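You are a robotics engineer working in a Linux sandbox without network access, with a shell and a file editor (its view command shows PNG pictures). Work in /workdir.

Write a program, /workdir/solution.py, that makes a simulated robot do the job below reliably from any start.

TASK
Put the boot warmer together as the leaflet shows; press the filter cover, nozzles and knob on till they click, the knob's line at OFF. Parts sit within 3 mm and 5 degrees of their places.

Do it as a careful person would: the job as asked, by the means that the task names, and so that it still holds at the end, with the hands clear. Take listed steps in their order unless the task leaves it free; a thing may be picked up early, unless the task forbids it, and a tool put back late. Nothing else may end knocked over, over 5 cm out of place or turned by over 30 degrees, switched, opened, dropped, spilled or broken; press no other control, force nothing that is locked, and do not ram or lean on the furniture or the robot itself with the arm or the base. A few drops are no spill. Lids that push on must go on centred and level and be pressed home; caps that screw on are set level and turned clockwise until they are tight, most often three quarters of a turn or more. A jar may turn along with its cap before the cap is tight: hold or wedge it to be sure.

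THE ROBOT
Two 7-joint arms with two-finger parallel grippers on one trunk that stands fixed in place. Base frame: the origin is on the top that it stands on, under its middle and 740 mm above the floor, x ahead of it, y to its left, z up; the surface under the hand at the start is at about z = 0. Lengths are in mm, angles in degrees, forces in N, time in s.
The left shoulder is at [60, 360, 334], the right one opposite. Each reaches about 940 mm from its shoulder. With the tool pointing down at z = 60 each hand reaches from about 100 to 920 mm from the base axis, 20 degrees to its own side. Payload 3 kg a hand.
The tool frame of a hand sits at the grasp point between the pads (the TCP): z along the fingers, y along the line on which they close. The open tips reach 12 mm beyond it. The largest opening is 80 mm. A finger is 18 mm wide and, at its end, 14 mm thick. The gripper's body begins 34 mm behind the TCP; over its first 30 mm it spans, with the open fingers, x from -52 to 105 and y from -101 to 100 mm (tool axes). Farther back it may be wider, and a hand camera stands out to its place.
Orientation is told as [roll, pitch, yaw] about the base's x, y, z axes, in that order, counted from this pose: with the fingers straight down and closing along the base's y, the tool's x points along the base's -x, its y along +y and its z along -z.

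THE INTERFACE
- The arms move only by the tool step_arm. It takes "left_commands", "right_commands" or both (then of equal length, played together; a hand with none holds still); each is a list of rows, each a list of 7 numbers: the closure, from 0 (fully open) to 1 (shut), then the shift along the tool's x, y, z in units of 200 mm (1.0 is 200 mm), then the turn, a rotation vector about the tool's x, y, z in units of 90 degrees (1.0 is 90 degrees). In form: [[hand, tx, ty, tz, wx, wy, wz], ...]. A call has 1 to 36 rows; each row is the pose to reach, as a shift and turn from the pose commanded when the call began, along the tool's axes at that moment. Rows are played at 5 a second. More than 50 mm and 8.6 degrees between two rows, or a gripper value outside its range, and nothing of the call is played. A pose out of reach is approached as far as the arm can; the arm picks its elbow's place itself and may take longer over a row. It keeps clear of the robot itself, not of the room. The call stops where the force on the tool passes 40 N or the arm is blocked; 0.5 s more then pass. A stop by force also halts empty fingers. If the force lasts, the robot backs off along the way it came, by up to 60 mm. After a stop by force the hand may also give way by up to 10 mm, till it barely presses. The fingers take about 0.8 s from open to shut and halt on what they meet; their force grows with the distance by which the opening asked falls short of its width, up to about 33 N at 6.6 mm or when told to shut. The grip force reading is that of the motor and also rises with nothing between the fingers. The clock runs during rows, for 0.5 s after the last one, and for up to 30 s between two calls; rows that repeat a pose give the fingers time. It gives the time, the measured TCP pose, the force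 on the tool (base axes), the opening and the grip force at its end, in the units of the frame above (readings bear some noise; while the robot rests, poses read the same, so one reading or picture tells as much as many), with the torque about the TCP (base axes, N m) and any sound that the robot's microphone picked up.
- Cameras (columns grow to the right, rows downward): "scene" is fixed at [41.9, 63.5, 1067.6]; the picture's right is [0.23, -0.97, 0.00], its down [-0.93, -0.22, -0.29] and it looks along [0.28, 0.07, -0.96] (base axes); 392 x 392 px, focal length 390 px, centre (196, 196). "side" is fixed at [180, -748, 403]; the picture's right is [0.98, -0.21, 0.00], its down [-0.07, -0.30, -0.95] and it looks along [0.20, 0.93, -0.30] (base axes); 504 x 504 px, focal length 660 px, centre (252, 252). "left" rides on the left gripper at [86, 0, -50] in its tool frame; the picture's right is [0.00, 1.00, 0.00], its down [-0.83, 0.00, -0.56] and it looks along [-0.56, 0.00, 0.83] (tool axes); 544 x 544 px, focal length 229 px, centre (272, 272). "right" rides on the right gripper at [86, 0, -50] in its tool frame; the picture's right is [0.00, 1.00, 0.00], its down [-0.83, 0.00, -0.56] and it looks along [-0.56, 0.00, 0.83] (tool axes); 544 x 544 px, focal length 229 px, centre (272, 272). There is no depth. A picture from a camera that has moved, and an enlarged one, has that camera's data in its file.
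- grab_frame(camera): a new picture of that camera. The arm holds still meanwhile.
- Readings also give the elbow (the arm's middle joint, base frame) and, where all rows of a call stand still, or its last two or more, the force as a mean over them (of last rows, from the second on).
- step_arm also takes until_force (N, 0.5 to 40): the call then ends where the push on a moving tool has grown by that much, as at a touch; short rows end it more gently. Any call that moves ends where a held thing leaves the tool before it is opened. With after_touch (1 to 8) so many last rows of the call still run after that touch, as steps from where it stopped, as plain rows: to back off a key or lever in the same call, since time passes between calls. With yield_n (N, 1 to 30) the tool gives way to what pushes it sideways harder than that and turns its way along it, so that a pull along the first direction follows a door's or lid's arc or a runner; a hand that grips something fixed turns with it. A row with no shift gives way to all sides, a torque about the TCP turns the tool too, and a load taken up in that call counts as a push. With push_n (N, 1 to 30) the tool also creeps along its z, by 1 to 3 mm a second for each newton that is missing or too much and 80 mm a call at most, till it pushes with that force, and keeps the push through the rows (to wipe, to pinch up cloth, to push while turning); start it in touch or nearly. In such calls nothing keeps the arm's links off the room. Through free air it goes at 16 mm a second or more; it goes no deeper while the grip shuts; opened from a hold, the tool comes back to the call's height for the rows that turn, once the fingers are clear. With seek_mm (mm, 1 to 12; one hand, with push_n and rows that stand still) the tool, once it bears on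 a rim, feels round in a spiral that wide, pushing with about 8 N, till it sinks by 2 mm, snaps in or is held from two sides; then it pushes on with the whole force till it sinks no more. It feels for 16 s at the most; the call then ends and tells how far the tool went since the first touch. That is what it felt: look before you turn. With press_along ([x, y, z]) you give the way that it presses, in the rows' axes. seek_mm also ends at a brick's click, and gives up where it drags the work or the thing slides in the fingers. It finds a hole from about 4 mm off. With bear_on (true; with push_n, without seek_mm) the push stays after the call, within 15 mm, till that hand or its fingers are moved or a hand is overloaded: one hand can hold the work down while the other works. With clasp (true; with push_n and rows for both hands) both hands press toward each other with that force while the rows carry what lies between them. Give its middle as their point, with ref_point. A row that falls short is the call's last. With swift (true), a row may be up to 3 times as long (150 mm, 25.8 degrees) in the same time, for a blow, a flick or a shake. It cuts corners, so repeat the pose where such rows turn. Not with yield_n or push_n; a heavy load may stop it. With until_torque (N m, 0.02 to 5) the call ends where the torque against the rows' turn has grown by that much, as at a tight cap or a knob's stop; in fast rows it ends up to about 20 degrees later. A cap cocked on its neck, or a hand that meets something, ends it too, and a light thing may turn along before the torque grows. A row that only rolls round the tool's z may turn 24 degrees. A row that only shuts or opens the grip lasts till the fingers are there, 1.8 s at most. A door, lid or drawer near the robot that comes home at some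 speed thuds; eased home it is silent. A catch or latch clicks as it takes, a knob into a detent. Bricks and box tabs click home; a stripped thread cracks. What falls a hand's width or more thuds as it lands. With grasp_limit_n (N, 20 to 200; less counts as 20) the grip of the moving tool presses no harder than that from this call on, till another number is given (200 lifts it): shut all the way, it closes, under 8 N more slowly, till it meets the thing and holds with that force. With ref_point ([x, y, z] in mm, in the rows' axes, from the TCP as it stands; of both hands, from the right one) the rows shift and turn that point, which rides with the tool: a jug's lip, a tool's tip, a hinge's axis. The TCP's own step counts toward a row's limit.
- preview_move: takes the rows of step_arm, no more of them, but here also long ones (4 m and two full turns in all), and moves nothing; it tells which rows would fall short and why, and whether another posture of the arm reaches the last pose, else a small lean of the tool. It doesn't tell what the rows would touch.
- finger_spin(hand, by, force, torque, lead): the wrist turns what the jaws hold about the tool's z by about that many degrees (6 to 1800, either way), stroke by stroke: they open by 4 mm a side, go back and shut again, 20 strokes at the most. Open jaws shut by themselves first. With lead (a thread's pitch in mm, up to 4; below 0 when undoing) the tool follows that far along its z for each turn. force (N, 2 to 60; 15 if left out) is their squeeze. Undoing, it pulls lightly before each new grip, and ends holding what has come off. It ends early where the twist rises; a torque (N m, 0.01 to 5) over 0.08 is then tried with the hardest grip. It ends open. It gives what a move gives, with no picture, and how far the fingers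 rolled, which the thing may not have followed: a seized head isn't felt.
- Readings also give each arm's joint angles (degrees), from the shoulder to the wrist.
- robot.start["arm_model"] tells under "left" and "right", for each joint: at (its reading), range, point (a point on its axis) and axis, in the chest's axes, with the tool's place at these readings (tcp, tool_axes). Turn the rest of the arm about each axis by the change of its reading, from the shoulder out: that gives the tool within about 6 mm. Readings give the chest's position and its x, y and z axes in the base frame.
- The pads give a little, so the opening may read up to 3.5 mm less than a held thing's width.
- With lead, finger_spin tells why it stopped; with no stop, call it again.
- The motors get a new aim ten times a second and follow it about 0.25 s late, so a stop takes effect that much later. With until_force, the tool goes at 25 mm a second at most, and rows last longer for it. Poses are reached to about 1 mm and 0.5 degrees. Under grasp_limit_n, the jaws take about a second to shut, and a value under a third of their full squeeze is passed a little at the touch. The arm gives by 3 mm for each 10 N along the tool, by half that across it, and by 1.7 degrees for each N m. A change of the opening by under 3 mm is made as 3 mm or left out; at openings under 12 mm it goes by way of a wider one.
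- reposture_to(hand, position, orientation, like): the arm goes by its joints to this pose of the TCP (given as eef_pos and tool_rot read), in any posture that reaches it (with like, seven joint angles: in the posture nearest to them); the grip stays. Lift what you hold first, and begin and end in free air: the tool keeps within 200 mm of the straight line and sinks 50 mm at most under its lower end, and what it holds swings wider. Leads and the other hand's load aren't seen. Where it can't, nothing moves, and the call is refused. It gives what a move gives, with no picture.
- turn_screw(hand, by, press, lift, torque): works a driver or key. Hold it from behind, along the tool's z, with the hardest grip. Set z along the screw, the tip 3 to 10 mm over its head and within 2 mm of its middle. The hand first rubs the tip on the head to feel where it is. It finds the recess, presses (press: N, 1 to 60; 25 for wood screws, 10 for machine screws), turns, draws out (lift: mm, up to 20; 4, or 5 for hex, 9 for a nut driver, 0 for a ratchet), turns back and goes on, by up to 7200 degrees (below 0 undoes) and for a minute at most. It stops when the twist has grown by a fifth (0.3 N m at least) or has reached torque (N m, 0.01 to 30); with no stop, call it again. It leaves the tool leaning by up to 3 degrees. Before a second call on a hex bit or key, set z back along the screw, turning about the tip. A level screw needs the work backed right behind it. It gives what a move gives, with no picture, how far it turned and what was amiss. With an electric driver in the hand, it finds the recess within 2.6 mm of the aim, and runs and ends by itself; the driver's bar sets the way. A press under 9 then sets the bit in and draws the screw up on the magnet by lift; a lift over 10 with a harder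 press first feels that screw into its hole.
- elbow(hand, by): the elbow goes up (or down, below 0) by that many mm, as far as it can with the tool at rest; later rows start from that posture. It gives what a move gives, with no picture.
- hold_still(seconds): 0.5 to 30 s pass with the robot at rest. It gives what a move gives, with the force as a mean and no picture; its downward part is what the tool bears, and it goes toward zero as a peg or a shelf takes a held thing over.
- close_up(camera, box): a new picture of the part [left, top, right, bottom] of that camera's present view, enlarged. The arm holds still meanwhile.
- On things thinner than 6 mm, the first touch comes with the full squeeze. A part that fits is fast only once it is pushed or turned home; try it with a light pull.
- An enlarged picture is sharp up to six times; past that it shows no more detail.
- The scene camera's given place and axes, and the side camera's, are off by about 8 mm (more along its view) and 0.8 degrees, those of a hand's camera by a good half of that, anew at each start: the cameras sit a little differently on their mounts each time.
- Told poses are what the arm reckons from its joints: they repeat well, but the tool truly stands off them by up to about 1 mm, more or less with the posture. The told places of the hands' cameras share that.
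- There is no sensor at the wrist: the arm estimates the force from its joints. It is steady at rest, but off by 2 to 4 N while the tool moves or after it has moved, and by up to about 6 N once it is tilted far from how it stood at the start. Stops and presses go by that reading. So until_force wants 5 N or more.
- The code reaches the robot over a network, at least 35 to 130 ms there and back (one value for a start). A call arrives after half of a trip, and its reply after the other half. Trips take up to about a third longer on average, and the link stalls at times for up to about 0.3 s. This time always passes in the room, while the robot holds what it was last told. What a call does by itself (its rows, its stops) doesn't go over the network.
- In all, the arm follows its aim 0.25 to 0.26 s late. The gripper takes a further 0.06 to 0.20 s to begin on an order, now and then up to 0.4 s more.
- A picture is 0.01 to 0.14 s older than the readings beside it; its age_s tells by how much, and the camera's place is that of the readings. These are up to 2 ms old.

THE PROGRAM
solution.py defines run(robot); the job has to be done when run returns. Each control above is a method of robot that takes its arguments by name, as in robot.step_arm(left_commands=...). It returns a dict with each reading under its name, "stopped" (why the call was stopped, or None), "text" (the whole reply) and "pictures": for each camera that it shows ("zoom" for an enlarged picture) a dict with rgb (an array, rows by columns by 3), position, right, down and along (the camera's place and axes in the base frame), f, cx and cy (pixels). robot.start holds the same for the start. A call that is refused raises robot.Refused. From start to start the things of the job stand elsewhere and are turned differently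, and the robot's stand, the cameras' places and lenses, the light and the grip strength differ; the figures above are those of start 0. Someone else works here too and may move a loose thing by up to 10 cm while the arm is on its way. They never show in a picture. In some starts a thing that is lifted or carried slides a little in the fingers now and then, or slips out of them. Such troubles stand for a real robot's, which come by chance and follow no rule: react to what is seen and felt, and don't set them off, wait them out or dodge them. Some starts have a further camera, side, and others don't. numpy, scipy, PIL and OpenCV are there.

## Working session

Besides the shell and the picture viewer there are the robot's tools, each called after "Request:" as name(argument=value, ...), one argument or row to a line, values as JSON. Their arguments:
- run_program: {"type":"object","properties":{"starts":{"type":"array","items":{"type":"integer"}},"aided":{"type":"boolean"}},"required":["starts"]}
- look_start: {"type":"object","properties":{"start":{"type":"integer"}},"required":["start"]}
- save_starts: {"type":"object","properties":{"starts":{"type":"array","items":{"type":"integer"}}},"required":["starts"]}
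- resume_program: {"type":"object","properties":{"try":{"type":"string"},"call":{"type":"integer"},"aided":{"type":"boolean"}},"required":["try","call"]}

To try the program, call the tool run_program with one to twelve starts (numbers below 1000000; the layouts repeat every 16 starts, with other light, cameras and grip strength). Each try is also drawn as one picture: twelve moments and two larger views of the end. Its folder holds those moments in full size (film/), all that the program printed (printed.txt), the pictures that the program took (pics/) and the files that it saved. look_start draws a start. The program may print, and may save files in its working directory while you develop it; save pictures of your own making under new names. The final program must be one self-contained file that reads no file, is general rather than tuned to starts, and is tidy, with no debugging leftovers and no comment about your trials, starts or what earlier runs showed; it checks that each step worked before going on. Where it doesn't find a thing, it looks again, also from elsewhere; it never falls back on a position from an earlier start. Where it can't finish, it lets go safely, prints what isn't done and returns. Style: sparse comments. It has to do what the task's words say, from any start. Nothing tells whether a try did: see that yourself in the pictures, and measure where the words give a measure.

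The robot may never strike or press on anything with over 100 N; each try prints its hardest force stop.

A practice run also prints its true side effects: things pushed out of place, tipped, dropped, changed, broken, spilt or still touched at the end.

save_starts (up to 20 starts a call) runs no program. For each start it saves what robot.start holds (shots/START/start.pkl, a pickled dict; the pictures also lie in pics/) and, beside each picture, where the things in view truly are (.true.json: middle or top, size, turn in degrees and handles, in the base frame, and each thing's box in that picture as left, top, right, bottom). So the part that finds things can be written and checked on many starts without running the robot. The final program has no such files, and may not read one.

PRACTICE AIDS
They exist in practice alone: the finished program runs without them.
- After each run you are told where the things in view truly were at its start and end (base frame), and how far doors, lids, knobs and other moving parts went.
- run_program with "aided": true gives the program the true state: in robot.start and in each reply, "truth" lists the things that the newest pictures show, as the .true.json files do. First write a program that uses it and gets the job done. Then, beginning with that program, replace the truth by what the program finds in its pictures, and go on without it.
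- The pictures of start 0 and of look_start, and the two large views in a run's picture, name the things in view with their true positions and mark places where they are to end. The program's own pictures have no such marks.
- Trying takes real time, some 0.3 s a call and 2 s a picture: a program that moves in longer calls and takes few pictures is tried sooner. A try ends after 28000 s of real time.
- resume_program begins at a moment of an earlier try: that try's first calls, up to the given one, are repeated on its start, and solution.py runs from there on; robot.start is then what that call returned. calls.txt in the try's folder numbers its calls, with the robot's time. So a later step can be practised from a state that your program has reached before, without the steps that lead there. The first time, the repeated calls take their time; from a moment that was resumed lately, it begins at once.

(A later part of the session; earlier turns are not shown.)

```bash
cd /workdir && cat src/g_task.py
```

```text
# ---------------------------------------------------------------- the job

ANY_SPIN = (0, 180, 25, -25, 155, -155, 60, -60, 120, -120)
# From the base's middle, for the left hand: the eye, the point looked at, and the tool's turns to choose from.
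VIEWPOINTS = [((-140, 370, 480), (-100, 290, 0), ANY_SPIN), ((-40, 560, 440), (-40, 370, 0), ANY_SPIN),
              ((90, 390, 480), (60, 300, 0), ANY_SPIN), ((70, 40, 450), (35, 12, 0), (0, 20, -20, 180)),
              ((-110, 90, 420), (-55, 27, 0), (70, 90, 50, 110, -70, -90))]
ENTERED = 8.0       # a part that stands less than this over its seat has found its way in
SEARCH_ORDER = (NOZZLE, FILTER, CARTRIDGE, KNOB, LONG_TUBE, COVER, SHORT_TUBE)


def shell_of(thing):
    return place(thing.T, np.vstack(thing.kind.pieces))


class Job:
    def __init__(self, robot):
        self.arms = Arms(robot)
        self.plan = self.arms.plan
        self.steps = leaflet_steps()
        self.way_out = None     # the hand that is down among the things, how far it has to rise, and to open
        self.way_back = None    # the transfer that would return the part in the hand
        self.doubted = []       # places of things that seemed to have been moved

    def seat(self, step):
        return self.plan.base.T @ step.seat

    def fitted(self):
        return [step.part for step in self.steps if step.part]

    def tick_off(self, step, part):
        step.part, part.fitted, part.T = part, True, self.seat(step)

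    def move_base(self, T):
        self.plan.base.T = T
        for step in self.steps:
            if step.part:
                step.part.T = self.seat(step)

    # ------------------------------------------------------------ looking

    def look_round(self, middle, close=False):
        """Pictures from both hands all round the place; with close, enlarged ones of the base too."""
        views, zooms = [], []
        for hand, side in zip(HANDS, (1, -1)):
            for eye, target, spins in VIEWPOINTS:
                if self.arms.aim(hand, middle + np.multiply(eye, (1, side, 1)), middle + np.multiply(target, (1, side, 1)),
                                 side * np.array(spins)):
                    views.append(self.arms.picture(hand))
                    if close and eye[1] < 200:
                        zooms.append(self.arms.picture(hand, shell_of(self.plan.base)))
        return views, zooms

    def begin(self):
        arms, plan = self.arms, self.plan
        for hand in HANDS:
            arms.glide(hand, shifted(arms.tool(hand), 120 * Z))
        for hand in HANDS:
            arms.park(hand)
        plan.base = Chart([arms.picture("scene")]).find(BASE, usual_stances(BASE), 0.4)
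        for _ in range(3):
            if plan.base:
                views, zooms = self.look_round(plan.base.T[:3, 3], True)
                if calibrate(plan.base, zooms + views) > 0.5:
                    plan.home = plan.base.T
                    return self.take_stock(views, zooms)
            for camera in arms.cameras.values():
                camera.error = np.zeros(6)
            plan.base = Chart(self.look_round(400 * X)[0], plan.fixtures).find(BASE, usual_stances(BASE), 0.4)
        raise Trouble("the warmer's base can't be made out")

    def survey(self):
        """Finds everything anew."""
        arms, plan, base = self.arms, self.plan, self.plan.base
        for hand in HANDS:
            arms.park(hand)
        plan.unseen = plan.unseen + UNSEEN
        views, zooms = self.look_round(base.T[:3, 3], True)
        found = Chart(views, plan.fixtures).find(BASE, stances(BASE, range(-40, 41, 4), base.T[:3, :3]), 0.3)
        fits, before = [], base.T
        for T in [before] + ([found.T] if found else []):
            self.move_base(T)
            fits.append((settle_base(base, zooms, self.fitted(), (8, 8, 2))[0], base.T))
        share, T = max(fits, key=lambda fit: fit[0])
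        self.move_base(T if share > 0.4 else before)
        if share <= 0.4:
            raise Trouble("the warmer's base can't be made out")
        if gap_between(T, before)[0] > 10:
            plan.home = T
        self.take_stock(views, zooms)

    def take_stock(self, views, zooms):
        plan = self.plan
        chart = Chart(views, plan.fixtures)
        for thing in (plan.base, *self.fitted()):
            chart.add(thing)
        plan.things = chart.things
        step = next((step for step in self.steps if not step.part), None)
        if step and step.tried and (part := self.on_seat(step, zooms)):
            chart.add(part)
            if not step.clicks and (part.T - self.seat(step))[2, 3] < 2.5:
                self.tick_off(step, part)
        away = np.linalg.norm(GRID - plan.base.T[:3, 3], axis=-1)
        bias = -np.maximum(away - 350, 0) / 700
        chart.find(LEAFLET, usual_stances(LEAFLET), 0.05, bias)
        chart.find(BOARD, usual_stances(BOARD), 0.4, bias)
        for kind in SEARCH_ORDER:
            for _ in range(KIT[kind] - sum(thing.kind is kind for thing in chart.things)):
                if not chart.find(kind, usual_stances(kind), 0.1, bias, self.confirm):
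                    break
        plan.unseen = chart.clutter()
        plan.bare_table = GRID[::5, ::5][(chart.wood & grown(chart.table, -45) & (away < 480))[::5, ::5]]

    def on_seat(self, step, views):
        """The part that the views show on the step's seat, if any."""
        part = Thing(step.kind, self.seat(step))
        share, _ = adjust(part, in_views(all_edges, views, part, self.plan.things), slider(part), (1.5, 1.5, 2, 5), (8, 2, 1))
        return part if share > 0.55 and shows_colour(part, views, self.plan.things) else None

    def confirm(self, part, merit):
        """Takes a close look at a part that is doubtful or has to be turned a certain way."""
        if merit > 1.1 and part.upright and part.kind is not KNOB:
            return True
        for hand in sorted(HANDS, key=lambda h: abs(np.linalg.norm(part.middle - self.plan.chains[h].shoulder) - 450)):
            if self.arms.aim(hand, part.middle * (1, 1, 0) + 380 * Z, part.middle, ANY_SPIN):
                view = self.arms.picture(hand, shell_of(part))
                share, _ = settle(part, [view], self.plan.things)
                if part.kind is KNOB:
                    return knob_line(part, view)
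                if not part.upright:
                    ring_end_down(part, view)
                return share + merit / 2 > 0.9
        return merit > 0.9

    def watch(self, hand):
        """Makes sure that the things which the hand's camera shows near it have not been moved."""
        plan, view = self.plan, self.arms.picture(hand)
        for thing in (plan.base, *plan.loose()):
            near = room(self.arms.tool(hand)[None, None, :3, 3], thing.solids, 140.0)[0] < FAR
            if near and all(np.linalg.norm(thing.middle - place_) > 10 for place_ in self.doubted):
                before = thing.T
                share, sought = (settle_base if thing is plan.base else settle)(thing, [view], plan.things)
                thing.T = before
                if share < 0.3 and sought > 40:
                    self.doubted.append(thing.middle)
                    raise Trouble(f"the {thing.kind.name} seems to have been moved")

    def find_base(self, hand):
        plan, before = self.plan, self.plan.base.T
        share, sought = settle_base(plan.base, [self.arms.picture(hand)], plan.things)
        if share < 0.42 or sought < 40:
            plan.base.T = before
            raise Trouble("the base is not where it was")
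        self.move_base(plan.base.T)

    # ------------------------------------------------------------ handling

    def grasp(self, part, option):
        """Comes down on the part and shuts the jaws on it."""
        arms, plan, hand, grasp = self.arms, self.plan, option.hand, option.grasp
        arms.park(other_hand(hand))
        arms.jaws(hand, grasp.gap)
        plan.shunned.append((hand, part.T @ grasp.T))
        arms.travel(hand, option.q_above)
        plan.shunned.pop()
        arms.go(hand, shifted(part.T @ grasp.T, STAND_OFF * Z))
        self.watch(hand)
        if part.kind is COLLAR:
            seat = np.linalg.inv(plan.base.T) @ part.T
            self.find_base(hand)
            part.T = plan.base.T @ seat
        else:
            view, before = arms.picture(hand, shell_of(part), 20), part.T
            if settle(part, [view], plan.things)[0] < 0.4:
                part.T = before
                raise Trouble(f"the {part.kind.name} is not where it was")
            if part.kind is KNOB:
                knob_line(part, view)
        T = part.T @ grasp.T
        plan.shunned.append((hand, T))
        arms.go(hand, shifted(T, (STAND_OFF - 10) * Z), rest=0)
        self.way_out = hand, STAND_OFF, grasp.gap
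        arms.go(hand, T, 10, 1, until_force=10)
        arms.jaws(hand, 0, grasp_limit_n=20 if part.kind in (FILTER, COLLAR) else 200)
        if not -4 - 22 * part.kind.soft < arms.gap(hand) - grasp.width < 2:
            raise Trouble(f"no hold on the {part.kind.name}")
        plan.shunned.pop()
        T = arms.tool(hand)
        part.T = shifted(part.T, -T[:3, 1] * (T[:3, 1] @ (part.middle - T[:3, 3])))
        arms.hold(hand, part)

    def sight_hold(self, view=None):
        """Measures how the part sits in the hand; False if that stays doubtful."""
        arms, part, hand = self.arms, self.arms.held, self.arms.holder
        view, before = view or arms.picture(hand, shell_of(part), 40), part.T
        share = settle_held(part, arms.tool(hand), arms.gap(hand), view, self.plan.things)
        if share < 0.3:
            part.T = before
        elif part.kind is KNOB:
            knob_line(part, view)
        arms.hold(hand, part)
        return share > 0.5

    def check_hold(self, view=None):
        if not self.sight_hold(view):
            raise Trouble(f"the {self.arms.held.kind.name} can't be made out in the hand")

    def back_out(self):
        hand, rise, gap = self.way_out
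        if not self.arms.held:
            self.arms.jaws(hand, gap)
        self.arms.glide(hand, shifted(self.arms.tool(hand), rise * Z), 15, 1)
        self.way_out = None

    def let_go(self):
        self.arms.held = None
        self.back_out()

    def carry_over(self, transfer, rise):
        """Takes the held part through free air to this far over its goal."""
        arms, put = self.arms, transfer.put
        T = shifted(transfer.goal @ transfer.spin @ np.linalg.inv(arms.grip), rise * Z)
        q, arrived = self.plan.chains[put.hand].solve(T, [put.q_above])
        arms.travel(put.hand, q[0] if arrived[0] else put.q_above)

    def bring(self, transfer, rise, spins):
        """Carries the part over its goal, with a new plan whenever it has swung round in the fingers."""
        arms, part = self.arms, transfer.part
        for leg in range(4):
            if gap_between(transfer.put.grasp.T @ arms.grip, transfer.spin)[1] > 7:
                transfer = self.plan.onward(part, transfer.pick, arms.grip, transfer.goal, rise, spins)
                if not transfer:
                    break
            elif leg:
                return transfer
            self.carry_over(transfer, rise)
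            self.check_hold()
        raise Trouble(f"the {part.kind.name} has swung round in the fingers")

    def carry_to(self, T, rise, **options):
        self.arms.go(self.arms.holder, shifted(T @ np.linalg.inv(self.arms.grip), rise * Z), **options)

    def sight_seat(self, step, views):
        """The step's seat as these views show it: on the base, or for a nozzle on its tube."""
        plan, seat = self.plan, self.seat(step)
        host = plan.base
        if step.kind is NOZZLE:
            host = min((t for t in self.fitted() if t.kind in TUBES), key=lambda t: np.linalg.norm((t.T - seat)[:2, 3]))
        before = host.T
        share, _ = (settle_base(host, views, plan.things, (1.5, 1.5, 0.3)) if host is plan.base
                    else settle(host, views, plan.things, 4))
        seen, host.T = host.T @ np.linalg.inv(before) @ seat, before
        return seen if share > 0.4 else seat

    def line_up(self, step, spin):
        """Brings the held part just over its seat; returns the seat as the hand's camera sees it."""
        arms, hand, part = self.arms, self.arms.holder, self.arms.held
        self.carry_to(self.seat(step) @ spin, step.depth + HOVER - 8)
        self.find_base(hand)
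        self.carry_to(self.seat(step) @ spin, step.depth + 9)
        mouth = place(self.seat(step), ring(32, step.depth))
        views = [arms.picture(hand, np.vstack([mouth, shell_of(part)])), arms.picture(hand)]
        self.check_hold(views[0])
        seat = self.sight_seat(step, views) @ spin
        self.carry_to(seat, step.depth + 4)
        if np.linalg.norm((part.T - seat)[:2, 3]) > 0.5:
            self.carry_to(seat, step.depth + 2)
        return seat

    def push_home(self, step, seat):
        """Lowers the held part on to its seat and presses it; returns how far above its place it stays."""
        arms, hand, part = self.arms, self.arms.holder, self.arms.held

        def height():
            return part.T[2, 3] - seat[2, 3]

        arms.clicked = False
        arms.glide(hand, shifted(seat @ np.linalg.inv(arms.grip), -5 * Z), 3, until_force=8)
        if height() > ENTERED:
            arms.bear_down(hand, 10, seek_mm=3)
        if part.kind is not KNOB and (-7 if step.clicks else 2) < height() < max(step.depth - 4, ENTERED):
            arms.bear_down(hand, 29 if step.clicks else 15)
        if arms.clicked:
            return 0.0
        self.check_hold()
        return height()

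    def fit(self, step, transfer):
        arms, part, hand, rise = self.arms, transfer.part, transfer.pick.hand, step.depth + HOVER
        for _ in range(3):
            seat = self.line_up(step, transfer.spin)
            self.way_out, step.tried = (hand, rise, transfer.pick.grasp.gap), True
            height = self.push_home(step, seat)
            if height < ENTERED:
                break
            self.back_out()
        else:
            raise Trouble(f"the {part.kind.name} does not go in")
        self.let_go()
        part.T = shifted(seat, height * Z)
        if not arms.clicked:
            seen = self.look_at_seat(part, seat, hand)
            if step.clicks or max(height, seen) > 3:
                self.press(step, part, seat, hand)
        self.tick_off(step, part)

    def look_at_seat(self, part, seat, hand):
        """Makes sure that the part has stayed on its seat, the right way round; returns how high it seems to stand."""
        view = self.arms.picture(hand, shell_of(part), 20)
        share, _ = adjust(part, in_views(all_edges, [view], part, self.plan.things), slider(part), (1, 1, 1, 4), (6, 2, 1))
        if share < 0.3:
            raise Trouble(f"the {part.kind.name} does not sit in its place")
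        if part.kind is KNOB and knob_line(part, view) and gap_between(part.T, seat)[1] > 3:
            raise Trouble("the knob's line is not at OFF")
        return part.T[2, 3] - seat[2, 3]

    def press(self, step, part, seat, hand):
        """Presses the part home with the fingertips, which can't turn it as the pads may."""
        arms = self.arms
        arms.jaws(hand, 6)
        T = arms.tool(hand)
        lowest = place(T, (9 * np.clip(-20 * T[2, 0], -1, 1), 0, 12))[0]
        home = shifted(T, seat[:3, 3] + part.kind.height * Z - lowest)
        arms.go(hand, shifted(home, (ENTERED + 5) * Z))
        self.way_out = hand, HOVER + ENTERED, 6
        arms.glide(hand, shifted(home, -5 * Z), 3, until_force=8)
        arms.bear_down(hand, 29 if step.clicks else 12)
        if step.clicks and not arms.clicked:
            arms.glide(hand, shifted(arms.tool(hand), -12 * Z), 1)
        height = (arms.tool(hand) - home)[2, 3]
        self.let_go()
        if not (arms.clicked if step.clicks else height < 3):
            raise Trouble(f"the {part.kind.name} does not go home")

    def put_down(self, transfer):
        arms, part, hand = self.arms, self.arms.held, transfer.put.hand
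        goal = transfer.goal @ transfer.spin
        self.carry_to(goal, 20, stride=15)
        self.way_out = hand, STAND_OFF, transfer.pick.grasp.gap
        arms.glide(hand, shifted(goal @ np.linalg.inv(arms.grip), -8 * Z), 3, until_force=6)
        part.T = shifted(goal, (part.T - goal)[:3, 3] * (1, 1, 0))
        self.let_go()

    def slide(self, transfer):
        arms, plan, collar, hand = self.arms, self.plan, transfer.part, transfer.pick.hand
        before = collar.T[:3, 3]
        shift = (transfer.goal[:3, 3] - before) * (1, 1, 0)
        goal = shifted(arms.tool(hand), shift + 3 * unit(shift))
        for _ in range(12):
            if (transfer.goal - collar.T)[:3, 3] @ unit(shift) > 3:
                arms.glide(hand, goal, 3, 2, until_force=25)
        self.move_base(dragged(plan.base.T, before, collar.T[:3, 3] - before))
        self.let_go()
        self.find_base(hand)

    def rake(self, transfer, part, shift):
        """Pushes the part along the table with the foot of the held tube, and looks where it has got to."""
        arms, hand = self.arms, self.arms.holder
        self.watch(hand)
        self.way_out = hand, STAND_OFF, transfer.pick.grasp.gap
        self.carry_to(transfer.goal @ transfer.spin, 0, stride=5, until_force=10)
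        part.T = shifted(part.T, shift)
        arms.glide(hand, shifted(arms.tool(hand), shift), 3, 2, until_force=12)
        arms.glide(hand, shifted(arms.tool(hand), -8 * unit(shift)), 8)
        self.free_hands()
        self.survey()

    def advance(self, step):
        """Makes one move toward the step: of its part, or of something in the way."""
        arms, seat = self.arms, self.seat(step)
        transfer = self.plan.next_transfer(step, seat) if self.plan.loose(step.kind) else None
        if not transfer:
            self.plan.shunned.clear()
            raise Trouble(f"no {step.kind.name} can be found and reached")
        part, hand = transfer.part, transfer.pick.hand
        self.grasp(part, transfer.pick)
        if part.kind is COLLAR:
            return self.slide(transfer)
        self.way_back = Transfer(part, part.T, transfer.pick, transfer.pick, 0)
        self.back_out()
        sure = self.sight_hold()
        if part.upright and (not sure or gap_between(np.linalg.inv(arms.grip), transfer.pick.grasp.T)[0] > 10):
            self.put_down(self.way_back)
        elif transfer.goal is seat:
            self.fit(step, self.bring(transfer, step.depth + HOVER, step.kind.spins))
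        elif transfer.stroke:
            self.rake(self.bring(transfer, STAND_OFF, 24), *transfer.stroke)
        else:
            self.put_down(self.bring(transfer, STAND_OFF, 24))

    def free_hands(self):
        """Backs out of whatever the hand was at, and sets down what it holds."""
        arms = self.arms
        if arms.held and arms.held.kind is COLLAR:
            arms.held = None
        if self.way_out:
            self.back_out()
        if arms.held:
            transfer = self.plan.put_away(arms.held, self.way_back.pick, arms.grip) or self.way_back
            self.plan.shunned.append((arms.holder, transfer.goal @ transfer.put.grasp.T))
            self.carry_over(transfer, STAND_OFF)
            self.sight_hold()
            self.put_down(transfer)
            self.plan.shunned.pop()

    def complete(self, step):
        """Works at the step till it is done; after any trouble it looks at everything again."""
        troubles, unsure = 0, False
        for _ in range(30):
            try:
                if unsure:
                    self.free_hands()
                    self.survey()
                else:
                    self.advance(step)
                unsure = False
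            except Trouble as trouble:
                troubles, unsure = troubles + 1, True
                if troubles > 6:
                    raise
                print(f"{trouble}; looking again")
            if step.part:
                return
        raise Trouble(f"the {step.kind.name} can't be brought to its place")

    def withdraw(self):
        for _ in range(3):
            try:
                self.free_hands()
                for hand in HANDS:
                    self.arms.park(hand)
                return
            except Trouble as trouble:
                print(f"the hands are not clear yet: {trouble}")

    def run(self):
        try:
            self.begin()
            for step in self.steps:
                self.complete(step)
        except Trouble as trouble:
            print(f"stopped: {trouble}")
            print("not fitted: " + ", ".join(step.kind.name for step in self.steps if not step.part))
        self.withdraw()


def run(robot):
    Job(robot).run()
```

```bash
cd /workdir && cat src/f_robot.py; cat exp/debug.py
```

```text
# ---------------------------------------------------------------- the robot's controls

class Trouble(Exception):
    """A step did not go as planned."""


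class Refusal(Trouble):
    """The robot would not make a move."""


class Arms:
    def __init__(self, robot):
        self.robot, self.reading = robot, dict(robot.start)
        self.plan = Planner(robot.start)
        self.closure = dict.fromkeys(HANDS, 0.0)
        pictures = robot.start["pictures"]
        self.cameras = {hand: Camera(np.linalg.inv(self.tool(hand)) @ told_pose(pictures[hand])) for hand in HANDS}
        self.cameras["scene"] = Camera()
        self.full = {hand: pictures[hand] for hand in HANDS}
        self.held = self.holder = self.grip = None      # the part in a hand, that hand, and its pose in the tool's frame
        self.clicked = False

    def call(self, control, **arguments):
        try:
            reply = getattr(self.robot, control)(**arguments)
        except self.robot.Refused as refusal:
            raise Refusal(f"{control} was refused: {refusal}") from None
        self.reading.update(reply)
        self.clicked |= "snap" in str(reply.get("heard"))
        for hand in HANDS:
            self.plan.q[hand] = np.array(self.reading[hand + "_joint angles"], float)
        if self.held and (self.gap(self.holder) < 10 or "left the tool" in str(reply.get("stopped"))):
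            lost, self.held = self.held, None
            lost.T = shifted(lost.T, -lost.T[2, 3] * Z)
            raise Trouble(f"the {lost.kind.name} has slipped out of the hand")
        if self.held:
            self.held.T = self.tool(self.holder) @ self.grip
        return reply

    def hold(self, hand, part):
        """Notes that the part, as it now stands, goes with the hand."""
        self.held, self.holder, self.grip = part, hand, np.linalg.inv(self.tool(hand)) @ part.T

    def tool(self, hand):
        R = Rotation.from_euler("xyz", self.reading[hand + "_tool_rot"], degrees=True).as_matrix()
        return pose(self.reading[hand + "_eef_pos"], R @ TOOL_DOWN)

    def gap(self, hand):
        return self.reading[hand + "_finger_gap"]

    def rows(self, hand, goal, stride=30.0, rest=0):
        T = self.tool(hand)
        shift = (goal[:3, 3] - T[:3, 3]) @ T[:3, :3]
        spin = Rotation.from_matrix(T[:3, :3].T @ goal[:3, :3]).as_rotvec(degrees=True)
        count = int(np.clip(np.ceil(max(np.linalg.norm(shift) / stride, np.linalg.norm(spin) / 6)), 1, 36 - rest))
        parts = np.minimum(np.arange(1, count + rest + 1) / count, 1)
        return {hand + "_commands": [[self.closure[hand], *map(float, np.r_[shift / 200, spin / 90] * k)] for k in parts]}

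    def glide(self, hand, goal, stride=30.0, rest=0, **options):
        """Moves the tool along a straight line."""
        return self.call("step_arm", **self.rows(hand, goal, stride, rest), **options)

    def go(self, hand, goal, stride=30.0, rest=2, **options):
        """A glide that has to arrive."""
        reply = self.glide(hand, goal, stride, rest, **options)
        distance, angle = gap_between(self.tool(hand), goal)
        if reply["stopped"] or distance > 4 or angle > 3:
            raise Trouble(f"the {hand} hand did not arrive: {reply['stopped'] or 'it fell short'}")

    def jaws(self, hand, gap, **options):
        self.closure[hand] = float(np.clip(1 - gap / 80, 0, 1))
        return self.glide(hand, self.tool(hand), rest=2, **options)

    def bear_down(self, hand, force, **options):
        """Pushes straight down with the force."""
        T = self.tool(hand)
        self.glide(hand, T, rest=8, push_n=force, press_along=(-Z @ T[:3, :3]).tolist(), **options)

    def swing(self, hand, q):
        """Moves the arm by its joints to a posture near by; False if it ends in another."""
        T = self.plan.chains[hand].forward(q)
        orientation = Rotation.from_matrix(T[:3, :3] @ TOOL_DOWN).as_euler("xyz", degrees=True)
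        reply = self.call("reposture_to", hand=hand, position=T[:3, 3].tolist(), orientation=orientation.tolist(),
                          like=q.tolist())
        if reply["stopped"]:
            raise Trouble(f"the {hand} arm was stopped on its way: {reply['stopped']}")
        return not self.astray(hand, q)

    def astray(self, hand, q):
        chain = self.plan.chains[hand]
        return np.linalg.norm((chain.spheres(self.plan.q[hand]) - chain.spheres(q))[chain.link > 2], axis=1).max() > 25

    def travel(self, hand, goal):
        """Takes the arm through free air to the posture."""
        for stride in (35, 30, 22, 15):
            route = Router(self.plan, hand, goal, self.gap(hand), self.held, self.grip).route()
            if route is None:
                break
            stops = [q for a, b in zip(route, route[1:])
                     for q in np.linspace(a, b, 2 + int(abs(a - b).max() / stride))[1:]]
            with contextlib.suppress(Refusal):
                if all(self.swing(hand, q) for q in stops):
                    return
        raise Trouble(f"no clear way for the {hand} arm")

    def park(self, hand):
        if self.astray(hand, PARKED[hand]):
            self.travel(hand, PARKED[hand])

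    def screens(self, hand):
        own = [solid.at(self.tool(hand)) for solid in fingers(self.gap(hand)) + PALM[:2]] if hand in HANDS else []
        balls = [(ball, radius) for h, chain in self.plan.chains.items()
                 for ball, radius, link in zip(chain.spheres(self.plan.q[h]), chain.radii, chain.link)
                 if h != hand or link < 6]
        return own, np.array([(*ball, radius) for ball, radius in balls])

    def picture(self, hand, points=None, margin=6.0):
        """A picture of the hand's camera; with points, an enlarged one of the part that shows them."""
        camera, screens = self.cameras[hand], self.screens(hand)
        if points is None:
            return View(self.call("grab_frame", camera=hand)["pictures"][hand], camera, *screens).balance()
        whole = View(self.full[hand], camera, *screens)
        whole.told = self.tool(hand) @ camera.mount
        pixels = np.clip(whole.project(points), 0, whole.size)
        low, high = pixels.min(0), pixels.max(0)
        half = np.clip((high - low).max() / 2 + margin, whole.size.min() / 12, whole.size.min() / 2)
        middle = np.clip((low + high) / 2, half, whole.size - half)
        box = np.r_[middle - half, middle + half].tolist()
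        return View(self.call("close_up", camera=hand, box=box)["pictures"]["zoom"], camera, *screens)

    def aim(self, hand, eye, target, spins):
        """Brings the hand's camera to the eye point or near it, facing the target; False if it can't."""
        mount, shoulder = self.cameras[hand].mount, self.plan.chains[hand].shoulder
        gaze = mount[:3, :3] @ turn(X, 15) @ Z
        own = unit(Y - gaze * gaze[1])
        inward = unit((shoulder - eye) * (1, 1, 0)) * np.sign(np.linalg.norm((shoulder - eye)[:2]) - 400)
        poses, handicaps = [], []
        for shift, (rank, spin) in itertools.product((0, 60, 130, 200), enumerate(spins)):
            at = eye + shift * inward
            ahead, across = unit(target - at), turn(Z, spin) @ Y
            across = unit(across - ahead * (across @ ahead))
            R = np.array([across, np.cross(ahead, across), ahead]).T @ np.array([own, np.cross(gaze, own), gaze])
            poses.append(pose(at - R @ mount[:3, 3], R))
            handicaps.append(shift / 15 + 0.4 * rank)
        q = self.plan.reach(hand, np.array(poses), handicaps)
        if q is not None:
            self.park(other_hand(hand))
            self.travel(hand, q)
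            self.call("hold_still", seconds=0.5)
        return q is not None




# ---- development logging
import time as _time, pickle as _pickle
np.set_printoptions(precision=1, suppress=True, linewidth=260)
_LOG = open('debug.txt', 'w', buffering=1)
def _say(*a): print(*a, file=_LOG)
_N = [0]; _ARMS = []
_print = print
def _say(*a): _print(*a, file=_LOG)
def print(*a):
    _say('PRINT', *a)
    if not str(a[0]).endswith('looking again'): _print(*a)
_call = Arms.call
def _logged(self, control, **k):
    if not _ARMS: _ARMS.append(self)
    _N[0] += 1
    try: r = _call(self, control, **k)
    except Trouble as e: _say(f'#{_N[0]}', e); raise
    h = k.get('hand') or ('left' if 'left_commands' in k else 'right')
    opts = {a: b for a, b in k.items() if not a.endswith('commands') and a not in ('position', 'orientation', 'like', 'hand', 'box', 'press_along')}
    if control == 'step_arm' or r.get('stopped') or r.get('heard'):
        _say(f"  #{_N[0]} t{r['clock']} {control[:4]} {h[0]}", opts or '', self.tool(h)[:3, 3], 'F', np.array(r[h + '_ft_force']), 'gap', self.gap(h), r[h + '_gripper_force'],
             'touch' if 'as much as was asked' in str(r.get('stopped')) else ('STOP ' + str(r['stopped'])[:110]) if r.get('stopped') else '', ('HEARD ' + str(r['heard'])) if r.get('heard') else '', r.get(f'the {h} tool went since the first touch', ''))
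    return r
Arms.call = _logged
def _overlay(view, things, name):
    im = np.ascontiguousarray(np.clip(255 * (view.rgb / 255) ** 0.75, 0, 255).astype(np.uint8))
    for th in things:
        pts = base_rims()[1] if th.kind is BASE else outline(view, th.kind.pieces, th.T, 70)[0]
        for u in view.project(place(th.T, pts)):
            if abs(u).max() < 3000: cv2.circle(im, tuple(((u - .5) * 16).astype(int).tolist()), 14, (255, 255, 0), -1, cv2.LINE_AA, 4)
    cv2.imwrite(f'v{_N[0]:03d}_{name}.jpg', im[..., ::-1])
def _plain(x):
    if isinstance(x, View): return dict(view=cv2.imencode('.jpg', np.uint8(x.rgb), [1, 97, cv2.IMWRITE_JPEG_SAMPLING_FACTOR, 0x111111])[1], told=x.told, f=x.f, centre=x.centre, error=x.camera.error, wood=x.camera.wood, hand=[_plain(s) for s in x.hand], arms=x.arms)
    if isinstance(x, Solid): return dict(solid=(x.low, x.high, x.round, x.T))
    if isinstance(x, Thing): return dict(thing=x.kind.name, T=x.T, fitted=x.fitted)
    if isinstance(x, (list, tuple)): return [_plain(y) for y in x]
    return x
def _wrap_fit(name):
    f = globals()[name]
    def g(thing, *a, **k):
        views = [x for x in a if isinstance(x, View)] or next(x for x in a if isinstance(x, list))
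        if len(views) > 2: return f(thing, *a, **k)
        rec = (name, _plain(thing), [_plain([y for y in x if y is not thing] if isinstance(x, list) else x) for x in a], k)
        T0 = thing.T; r = f(thing, *a, **k)
        rv = Rotation.from_matrix(thing.T[:3, :3] @ T0[:3, :3].T).as_rotvec(degrees=True)
        _say(f'    @{_N[0]} {name} {thing.kind.name} ->', thing.T[:3, 3], 'by', thing.T[:3, 3] - T0[:3, 3], rv, np.round(np.array(r, float), 2).tolist() if r is not None else '')
        tag = f'{name}_{thing.kind.name.split()[-1][:4]}'
        _overlay(views[0], [thing], tag)
        _pickle.dump(rec, open(f'v{_N[0]:03d}_{tag}.pkl', 'wb'))
        return r
    globals()[name] = g
for _n in ('settle', 'settle_base', 'settle_held', 'knob_line', 'ring_end_down'): _wrap_fit(_n)
_next = Planner.next_transfer
def _next_logged(self, step, seat, *a, **k):
    _pickle.dump((_plain(self.things), _plain(self.unseen), self.bare_table, self.q, self.home, self.shunned, step.kind.name, seat), open(f'p{_N[0]:03d}.pkl', 'wb'))
    t0 = _time.process_time(); t = _next(self, step, seat, *a, **k)
    _say(f'== #{_N[0]}', step.kind.name, *((t.part.kind.name, t.part.middle, 'FIT' if t.goal is seat else f'ASIDE {t.goal[:3, 3]}', t.pick.hand, 'tilt', t.pick.grasp.tilt, 'z', round(t.pick.grasp.T[2, 3]), 'cost', round(t.cost)) if t else ['NONE']), round(_time.process_time() - t0), 's')
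    return t
Planner.next_transfer = _next_logged
_stock = Job.take_stock
def _stock_logged(self, views, *a, **k):
    _pickle.dump((_plain(views), _plain([self.plan.base] + self.fitted())), open(f'stock{_N[0]:03d}.pkl', 'wb'))
    r = _stock(self, views, *a, **k)
    _say(f'STOCK #{_N[0]}', ' '.join(f"{t.kind.name[:4] if t.kind in TUBES else t.kind.name.split()[-1][:4]}{'' if t.upright else '~'}({','.join(map(str, t.middle.round().astype(int)))})" for t in self.plan.things if not t.fitted))
    return r
Job.take_stock = _stock_logged
_confirm = Job.confirm
def _confirm_logged(self, part, merit):
    n = _N[0]; r = _confirm(self, part, merit)
    if _N[0] > n: _say('  confirm', part.kind.name, part.middle, round(merit, 2), r)
    return r
Job.confirm = _confirm_logged
_stays = Job.look_at_seat
def _stays_logged(self, part, seat, hand):
    global adjust
    f = adjust
    def g(thing, *b, **k):
        T0 = thing.T; r = f(thing, *b, **k); _say('    stays', thing.kind.name, thing.T[:3, 3] - seat[:3, 3], np.round(r, 2).tolist(), 'in hand', round((T0 - seat)[2, 3], 1)); return r
    adjust = g
    try: return _stays(self, part, seat, hand)
    finally:
        adjust = f
        if part.kind is KNOB: _say('    LINE', round(gap_between(part.T, seat)[1], 1))
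Job.look_at_seat = _stays_logged
_init = Trouble.__init__
def _trouble(self, *a): _say(f'TROUBLE #{_N[0]}', *a); _init(self, *a)
Trouble.__init__ = _trouble
```

```bash
cd /workdir && cat src/e_vision.py | head -300
```

```text
# ---------------------------------------------------------------- pictures

# Log ratios of red and of blue to green, and log brightness, all against the table's wood; then their spreads.
PALETTE = {"wood": [(0.0, 0.0, -0.1, 0.035, 0.045, 0.35), (-0.035, 0.07, 0.2, 0.03, 0.04, 0.17)],
           "brown": [(0.16, -0.03, -0.5, 0.045, 0.09, 0.25), (0.2, -0.13, -0.9, 0.05, 0.09, 0.3)],
           "white": [(-0.12, 0.22, 0.1, 0.04, 0.06, 0.38)],
           "dark": [(-0.175, 0.325, -0.8, 0.035, 0.04, 0.5), (-0.07, 0.18, -1.5, 0.08, 0.11, 0.45)],
           "orange": [(0.43, -0.46, -0.55, 0.09, 0.2, 0.45)], "red": [(0.7, 0.13, -0.35, 0.24, 0.14, 0.55)],
           "blue": [(-0.64, 0.84, -0.45, 0.13, 0.13, 0.6)], "teal": [(-0.85, 0.27, -0.35, 0.2, 0.09, 0.6)],
           "yellow": [(0.1, -0.75, -0.1, 0.07, 0.3, 0.4)]}
LABEL = {name: number for number, name in enumerate([*PALETTE, "hidden"])}


class Camera:
    def __init__(self, mount=None):
        self.mount = mount          # its told pose in the tool's frame
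        self.error = np.zeros(6)    # how it truly sits: a shift in mm and a turn in degrees
        self.wood = np.array([0.19, -0.29, 4.8])


def nudge(offset):
    return pose(offset[:3], Rotation.from_rotvec(offset[3:], degrees=True).as_matrix())


def told_pose(picture):
    axes = np.array([picture["right"], picture["down"], picture["along"]]).T
    return pose(picture["position"], Rotation.from_matrix(axes).as_matrix())


def sample(image, pixels):
    grid = (pixels - 0.5).astype(np.float32).reshape(len(pixels), -1, 2)
    values = cv2.remap(image, grid, None, cv2.INTER_LINEAR, borderMode=cv2.BORDER_REPLICATE)
    return values.reshape(pixels.shape[:-1] + image.shape[2:])


class View:
    """A picture, with the camera that took it and the robot's own solids and spheres as they stood."""

    def __init__(self, picture, camera, hand=(), arms=np.zeros((0, 4))):
        self.rgb, self.camera, self.hand, self.arms = np.float32(picture["rgb"]), camera, hand, arms
        self.told, self.f = told_pose(picture), picture["f"]
        self.centre = np.array([picture["cx"], picture["cy"]])
        self.size = np.array(self.rgb.shape[1::-1])

    @property
    def T(self):
        return self.told @ nudge(self.camera.error)

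    def project(self, points):
        T = self.T
        p = (points - T[:3, 3]) @ T[:3, :3]
        return self.centre + self.f * p[..., :2] / np.maximum(p[..., 2:], 1.0)

    def rays(self, pixels):
        T = self.T
        return (pixels - self.centre) / self.f @ T[:3, :2].T + T[:3, 2]

    def coarse_rays(self):
        axes = [(np.arange(n // 4) + 0.5) * n / (n // 4) for n in self.size]
        return self.rays(np.stack(np.meshgrid(*axes), -1))

    def behind_robot(self, rays):
        eye = self.T[:3, 3]
        near = np.linalg.norm(self.arms[:, :3] - eye, axis=1) < self.arms[:, 3] + 10
        centres, radii = self.arms[~near, :3] - eye, self.arms[~near, 3]
        along = unit(rays) @ centres.T
        hidden = ((along > 0) & ((centres ** 2).sum(1) - along ** 2 < radii ** 2)).any(-1)
        return hidden | covered(eye, rays, self.hand, 1.5)

    def shows(self, points, solids, margin=4.0):
        """Which of the points are in the picture, with neither the robot nor the solids before them."""
        eye, pixels = self.T[:3, 3], self.project(points)
        inside = ((pixels > margin) & (pixels < self.size - margin)).all(-1) & ((points - eye) @ self.T[:3, 2] > 15)
        return inside & ~covered(eye, points - eye, [*solids, *self.hand], 1.5, 1.0)

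    def logs(self):
        return np.log(self.rgb + 10)

    def tones(self):
        r, g, b = np.moveaxis(np.log(cv2.GaussianBlur(self.rgb, (0, 0), 0.7) + 3), -1, 0)
        return np.stack([r - g, b - g, (r + g + b) / 3], -1)

    def balance(self):
        """Learns from this picture how its camera shows the table."""
        tones = self.tones[::3, ::3].reshape(-1, 3)
        tones = tones[(abs(tones[:, :2] - (0.19, -0.3)) < 0.19).all(1)]
        warmth = tones[:, 0] - tones[:, 1]
        near = warmth > 0.3
        if near.sum() > self.size.prod() / 150:
            near &= warmth >= np.percentile(warmth[near], 60)
            for _ in range(3):
                self.camera.wood = np.median(tones[near], 0)
                near = np.linalg.norm(tones[:, :2] - self.camera.wood[:2], axis=1) < 0.08
        return self

    def shares(self):
        """How well each pixel fits each colour of the palette, as shares of 1."""
        tones = self.tones - np.float32(self.camera.wood)
        fits = [sum((1 + (((tones - shade[:3]) / shade[3:]) ** 2).sum(-1) / 8) ** -5.5 / shade[3:].prod() ** 0.5
                    for shade in np.float32(shades)) for shades in PALETTE.values()]
        return np.array(fits) / np.sum(fits, 0)

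    def enlarged(self, mask):
        return cv2.resize(np.float32(mask), tuple(map(int, self.size))) > 0.3

    def labels(self):
        return np.uint8(np.where(self.enlarged(self.behind_robot(self.coarse_rays())), LABEL["hidden"], self.shares.argmax(0)))


def covered(eye, rays, solids, grow=0.0, within=np.inf):
    hit = np.zeros(rays.shape[:-1], bool)
    for solid in solids:
        hit |= solid.entry(eye, rays, grow) < within
    return hit


def solids_of(things, *but):
    return [solid for thing in things if thing not in but for solid in thing.solids]


# ---------------------------------------------------------------- fitting shapes to edges

class Edges:
    """Points on a thing's edges in its own frame, and how clearly a view shows an edge along the line across each."""

    def __init__(self, view, T, points, normals, reach):
        self.view, self.points, self.normals = view, points, normals
        self.pixels = view.project(place(T, points))
        self.scale = view.f / ((place(T, points) - view.T[:3, 3]) @ view.T[:3, 2])
        span = np.clip(reach * self.scale.mean(), 2, 250)
        self.step = np.clip(span / 20, 0.45, 3)
        self.offsets = self.step * np.arange(-int(span / self.step) - 4, int(span / self.step) + 5)

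    def rise(self, image, blur=2.0):
        """By how much the image steps up along each line."""
        lines = self.pixels[:, None] + self.offsets[:, None] * self.normals[:, None]
        aside = max(1.2, self.step) * self.normals[:, None, ::-1] * (1, -1)
        values = np.mean([sample(image, lines + side * aside) for side in (-1, 0, 1)], 0)
        return 2.5 * blur * gaussian_filter1d(values, blur, axis=1, order=1, mode="nearest")

    def rate(self, clarity):
        """Takes the clearest place on each line for the edge."""
        self.clarity = clarity
        values = clarity * (1 - 0.3 * (self.offsets / self.offsets[-1]) ** 2)
        rows, best = np.arange(len(values)), values[:, 1:-1].argmax(1) + 1
        a, b, c = (values[rows, best + k] for k in (-1, 0, 1))
        self.shifts = self.offsets[best] + self.step * np.clip(0.5 * (a - c) / np.minimum(a - 2 * b + c, -1e-9), -1, 1)
        self.found = (b >= a) & (b >= c) & (b > 0.15)
        return self

    def moved(self, T):
        """How far along its line each point lies, in pixels, with the thing at T."""
        return ((self.view.project(place(T, self.points)) - self.pixels) * self.normals).sum(1)

    def misses(self, T, slack):
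        """How far the points lie off the edges found, in units of the slack (mm) and the picture's own blur."""
        return ((self.moved(T) - self.shifts) / np.hypot(slack * self.scale, 0.35))[self.found]

    def support(self, moved):
        columns = np.clip(np.int32((moved - self.offsets[0]) / self.step + 0.5), 0, len(self.offsets) - 1)
        return self.clarity[np.arange(len(self.points)), columns].sum(-1)


def outline(view, pieces, T, count):
    """Points spread along the outline of the convex pieces, and its outward normals in the picture."""
    hulls, points, normals = [], [], []
    for piece in pieces:
        pixels = view.project(place(T, piece))
        order = cv2.convexHull(np.float32(pixels), clockwise=False, returnPoints=False).ravel()
        hulls.append(np.float32(pixels[order]))
        sides = np.roll(pixels[order], -1, 0) - pixels[order]
        lengths = np.r_[0, np.linalg.norm(sides, axis=1).cumsum()]
        spacing = max(lengths[-1] / count, 2.0) if len(hulls) == 1 else spacing
        side, part = np.divmod(np.interp(np.arange(spacing / 2, lengths[-1], spacing), lengths, np.arange(len(lengths))), 1)
        side = side.astype(int)
        start, end = piece[order][side], np.roll(piece[order], -1, 0)[side]
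        points.append(start + part[:, None] * (end - start))
        normals.append(unit(sides[side][:, ::-1] * (1, -1)))
    owner = np.repeat(np.arange(len(pieces)), [len(p) for p in points])
    points, normals = np.vstack(points), np.vstack(normals)
    beyond = view.project(place(T, points)) + 1.5 * normals
    free = np.array([all(k == own or cv2.pointPolygonTest(hull, tuple(pixel), False) < 0 for k, hull in enumerate(hulls))
                     for own, pixel in zip(owner, beyond)], bool)
    return points[free], normals[free]


def outline_edges(view, thing, solids, reach):
    """Looks within reach (mm) of the thing's expected outline for edges, most of all where its colour ends."""
    T, kind = thing.T, thing.kind
    points, normals = outline(view, kind.pieces, T, 140 if kind.size.max() > 90 else 70)
    keep = view.shows(place(T, points), solids)
    if keep.any():
        edges = Edges(view, T, points[keep], normals[keep], reach)
        contrast = np.linalg.norm(edges.rise(view.logs), axis=2)
        fading = -edges.rise(view.shares[LABEL[kind.colour]], max(3.0, 0.8 * edges.scale.mean() / edges.step))
        yield edges.rate(contrast / (contrast + 0.15) * (0.4 + 0.6 * np.clip(1.5 * fading, -0.4, 1)))


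def edges_along(view, T, points, ways, faces, reach):
    """Lines across a curve on a face of the thing at T, each pointing the given way."""
    pixels, inward, onward = (view.project(place(T, points + 0.1 * way)) for way in (0, ways, np.cross(faces, ways)))
    normals = unit((onward - pixels)[:, ::-1] * (1, -1))
    return Edges(view, T, points, normals * np.sign(((inward - pixels) * normals).sum(1))[:, None], reach)


def mark_edges(view, thing, solids, reach):
    """Looks within reach (mm) for the rims and bands that the thing shows inside its outline."""
    T = thing.T
    for colour, points, ways, faces in thing.kind.marks:
        facing = (unit(view.T[:3, 3] - place(T, points)) * (faces @ T[:3, :3].T)).sum(1) > 0.04
        keep = facing & view.shows(place(T, points), solids)
        if keep.any():
            edges = edges_along(view, T, points[keep], ways[keep], faces[keep], reach)
            rise = edges.rise(view.shares[LABEL[colour]] if colour else view.logs.mean(2)).clip(0)
            yield edges.rate(rise / (rise + 0.2))


def all_edges(view, thing, solids, reach):
    return [*outline_edges(view, thing, solids, reach), *mark_edges(view, thing, solids, reach)]


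def held_edges(view, part, solids, reach):
    """All edges of a part in the air; of a tube also the far opening, where the view goes through the bore."""
    yield from all_edges(view, part, solids, reach)
    out, eye = ring(1, 0, 96), place(np.linalg.inv(part.T), view.T[:3, 3])[0]
    at_top = BORE * out + (eye - BORE * out) * part.kind.height / max(eye[2], 1)
    out = out[np.linalg.norm(at_top[:, :2], axis=1) < BORE - 2]
    if part.kind in TUBES and len(out) > 30:
        edges = edges_along(view, part.T, BORE * out, out, Z, reach)
        rise = abs(edges.rise(view.logs.mean(2)))
        yield edges.rate(rise / (rise + 0.2))


def search(thing, edges, move, leeway):
    """The offsets at which the edges together show most clearly."""
    slopes = []
    for step in 1e-3 * np.diag(leeway):
        move(step)
        slopes.append([e.moved(thing.T) / 1e-3 for e in edges])
    random, best = np.random.default_rng(0), np.zeros((1, len(leeway)))
    for count, spread in ((5000, 0.6), (1500, 0.12), (1000, 0.04)):
        trials = np.vstack([best, best[random.integers(len(best), size=count)] + random.normal(0, spread, (count, len(leeway)))])
        support = sum(e.support(trials @ np.array(slope)) for e, slope in zip(edges, zip(*slopes)))
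        best = trials[np.argsort(-support / (1 + 0.05 * (trials ** 2).sum(1)))[:25]]
    return best[0] * leeway


def adjust(thing, measure, move, leeway, reaches, before=0.0):
    """Fits the offsets that `move` applies to the edges that `measure` finds, in ever narrower searches.

    Returns the share of the edge points that agree, and how many were sought."""
    leeway, offsets = np.array(leeway, float), np.zeros(len(leeway))
    move(offsets)
    for stage, reach in enumerate(reaches):
        edges, slack = measure(reach), max(reach / 4, 0.2)
        if not edges:
            return 0.0, 0

        def misses(offsets):
            move(offsets)
            return np.concatenate([e.misses(thing.T, slack) for e in edges])

        if stage == 0 and len(leeway) < 6:
            offsets = search(thing, edges, move, leeway)
        else:
            now = misses(offsets)
            slopes = np.array([misses(offsets + step) - now for step in 1e-3 * np.diag(leeway)]).T / 1e-3
            step, pull = np.zeros(len(leeway)), 9.0
            for _ in range(8):
                weighted = slopes.T / (1 + (now + slopes @ step) ** 2)
                step = -np.linalg.solve(weighted @ slopes + pull * np.eye(len(step)),
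                                        weighted @ now + pull * (before + offsets) / leeway)
            offsets = offsets + step * leeway
        move(offsets)
    sought = sum(len(e.points) for e in edges)
    return sum((abs(e.misses(thing.T, 0.22)) < 2.2).sum() for e in edges) / sought, sought


def slider(thing):
    """Moves the thing by offsets in x, y, its turn about z, and z."""
    start, middle = thing.T, thing.middle

    def move(offsets):
        x, y, spin, z = np.r_[offsets, 0, 0][:4]
        thing.T = pose(middle + (x, y, z), turn(Z, spin)) @ shifted(start, -middle)
    return move


def in_views(find, views, thing, things):
    solids = solids_of(things, thing)
    return lambda reach: [edges for view in views for edges in find(view, thing, solids, reach)]


def settle(thing, views, things, reach=8.0):
    """Fits the place of a resting thing to its edges."""
    leeway = [0.7 * reach, 0.7 * reach, 8][:2 if thing.kind.round and abs(thing.T[2, 2]) > 0.9 else 3]
```

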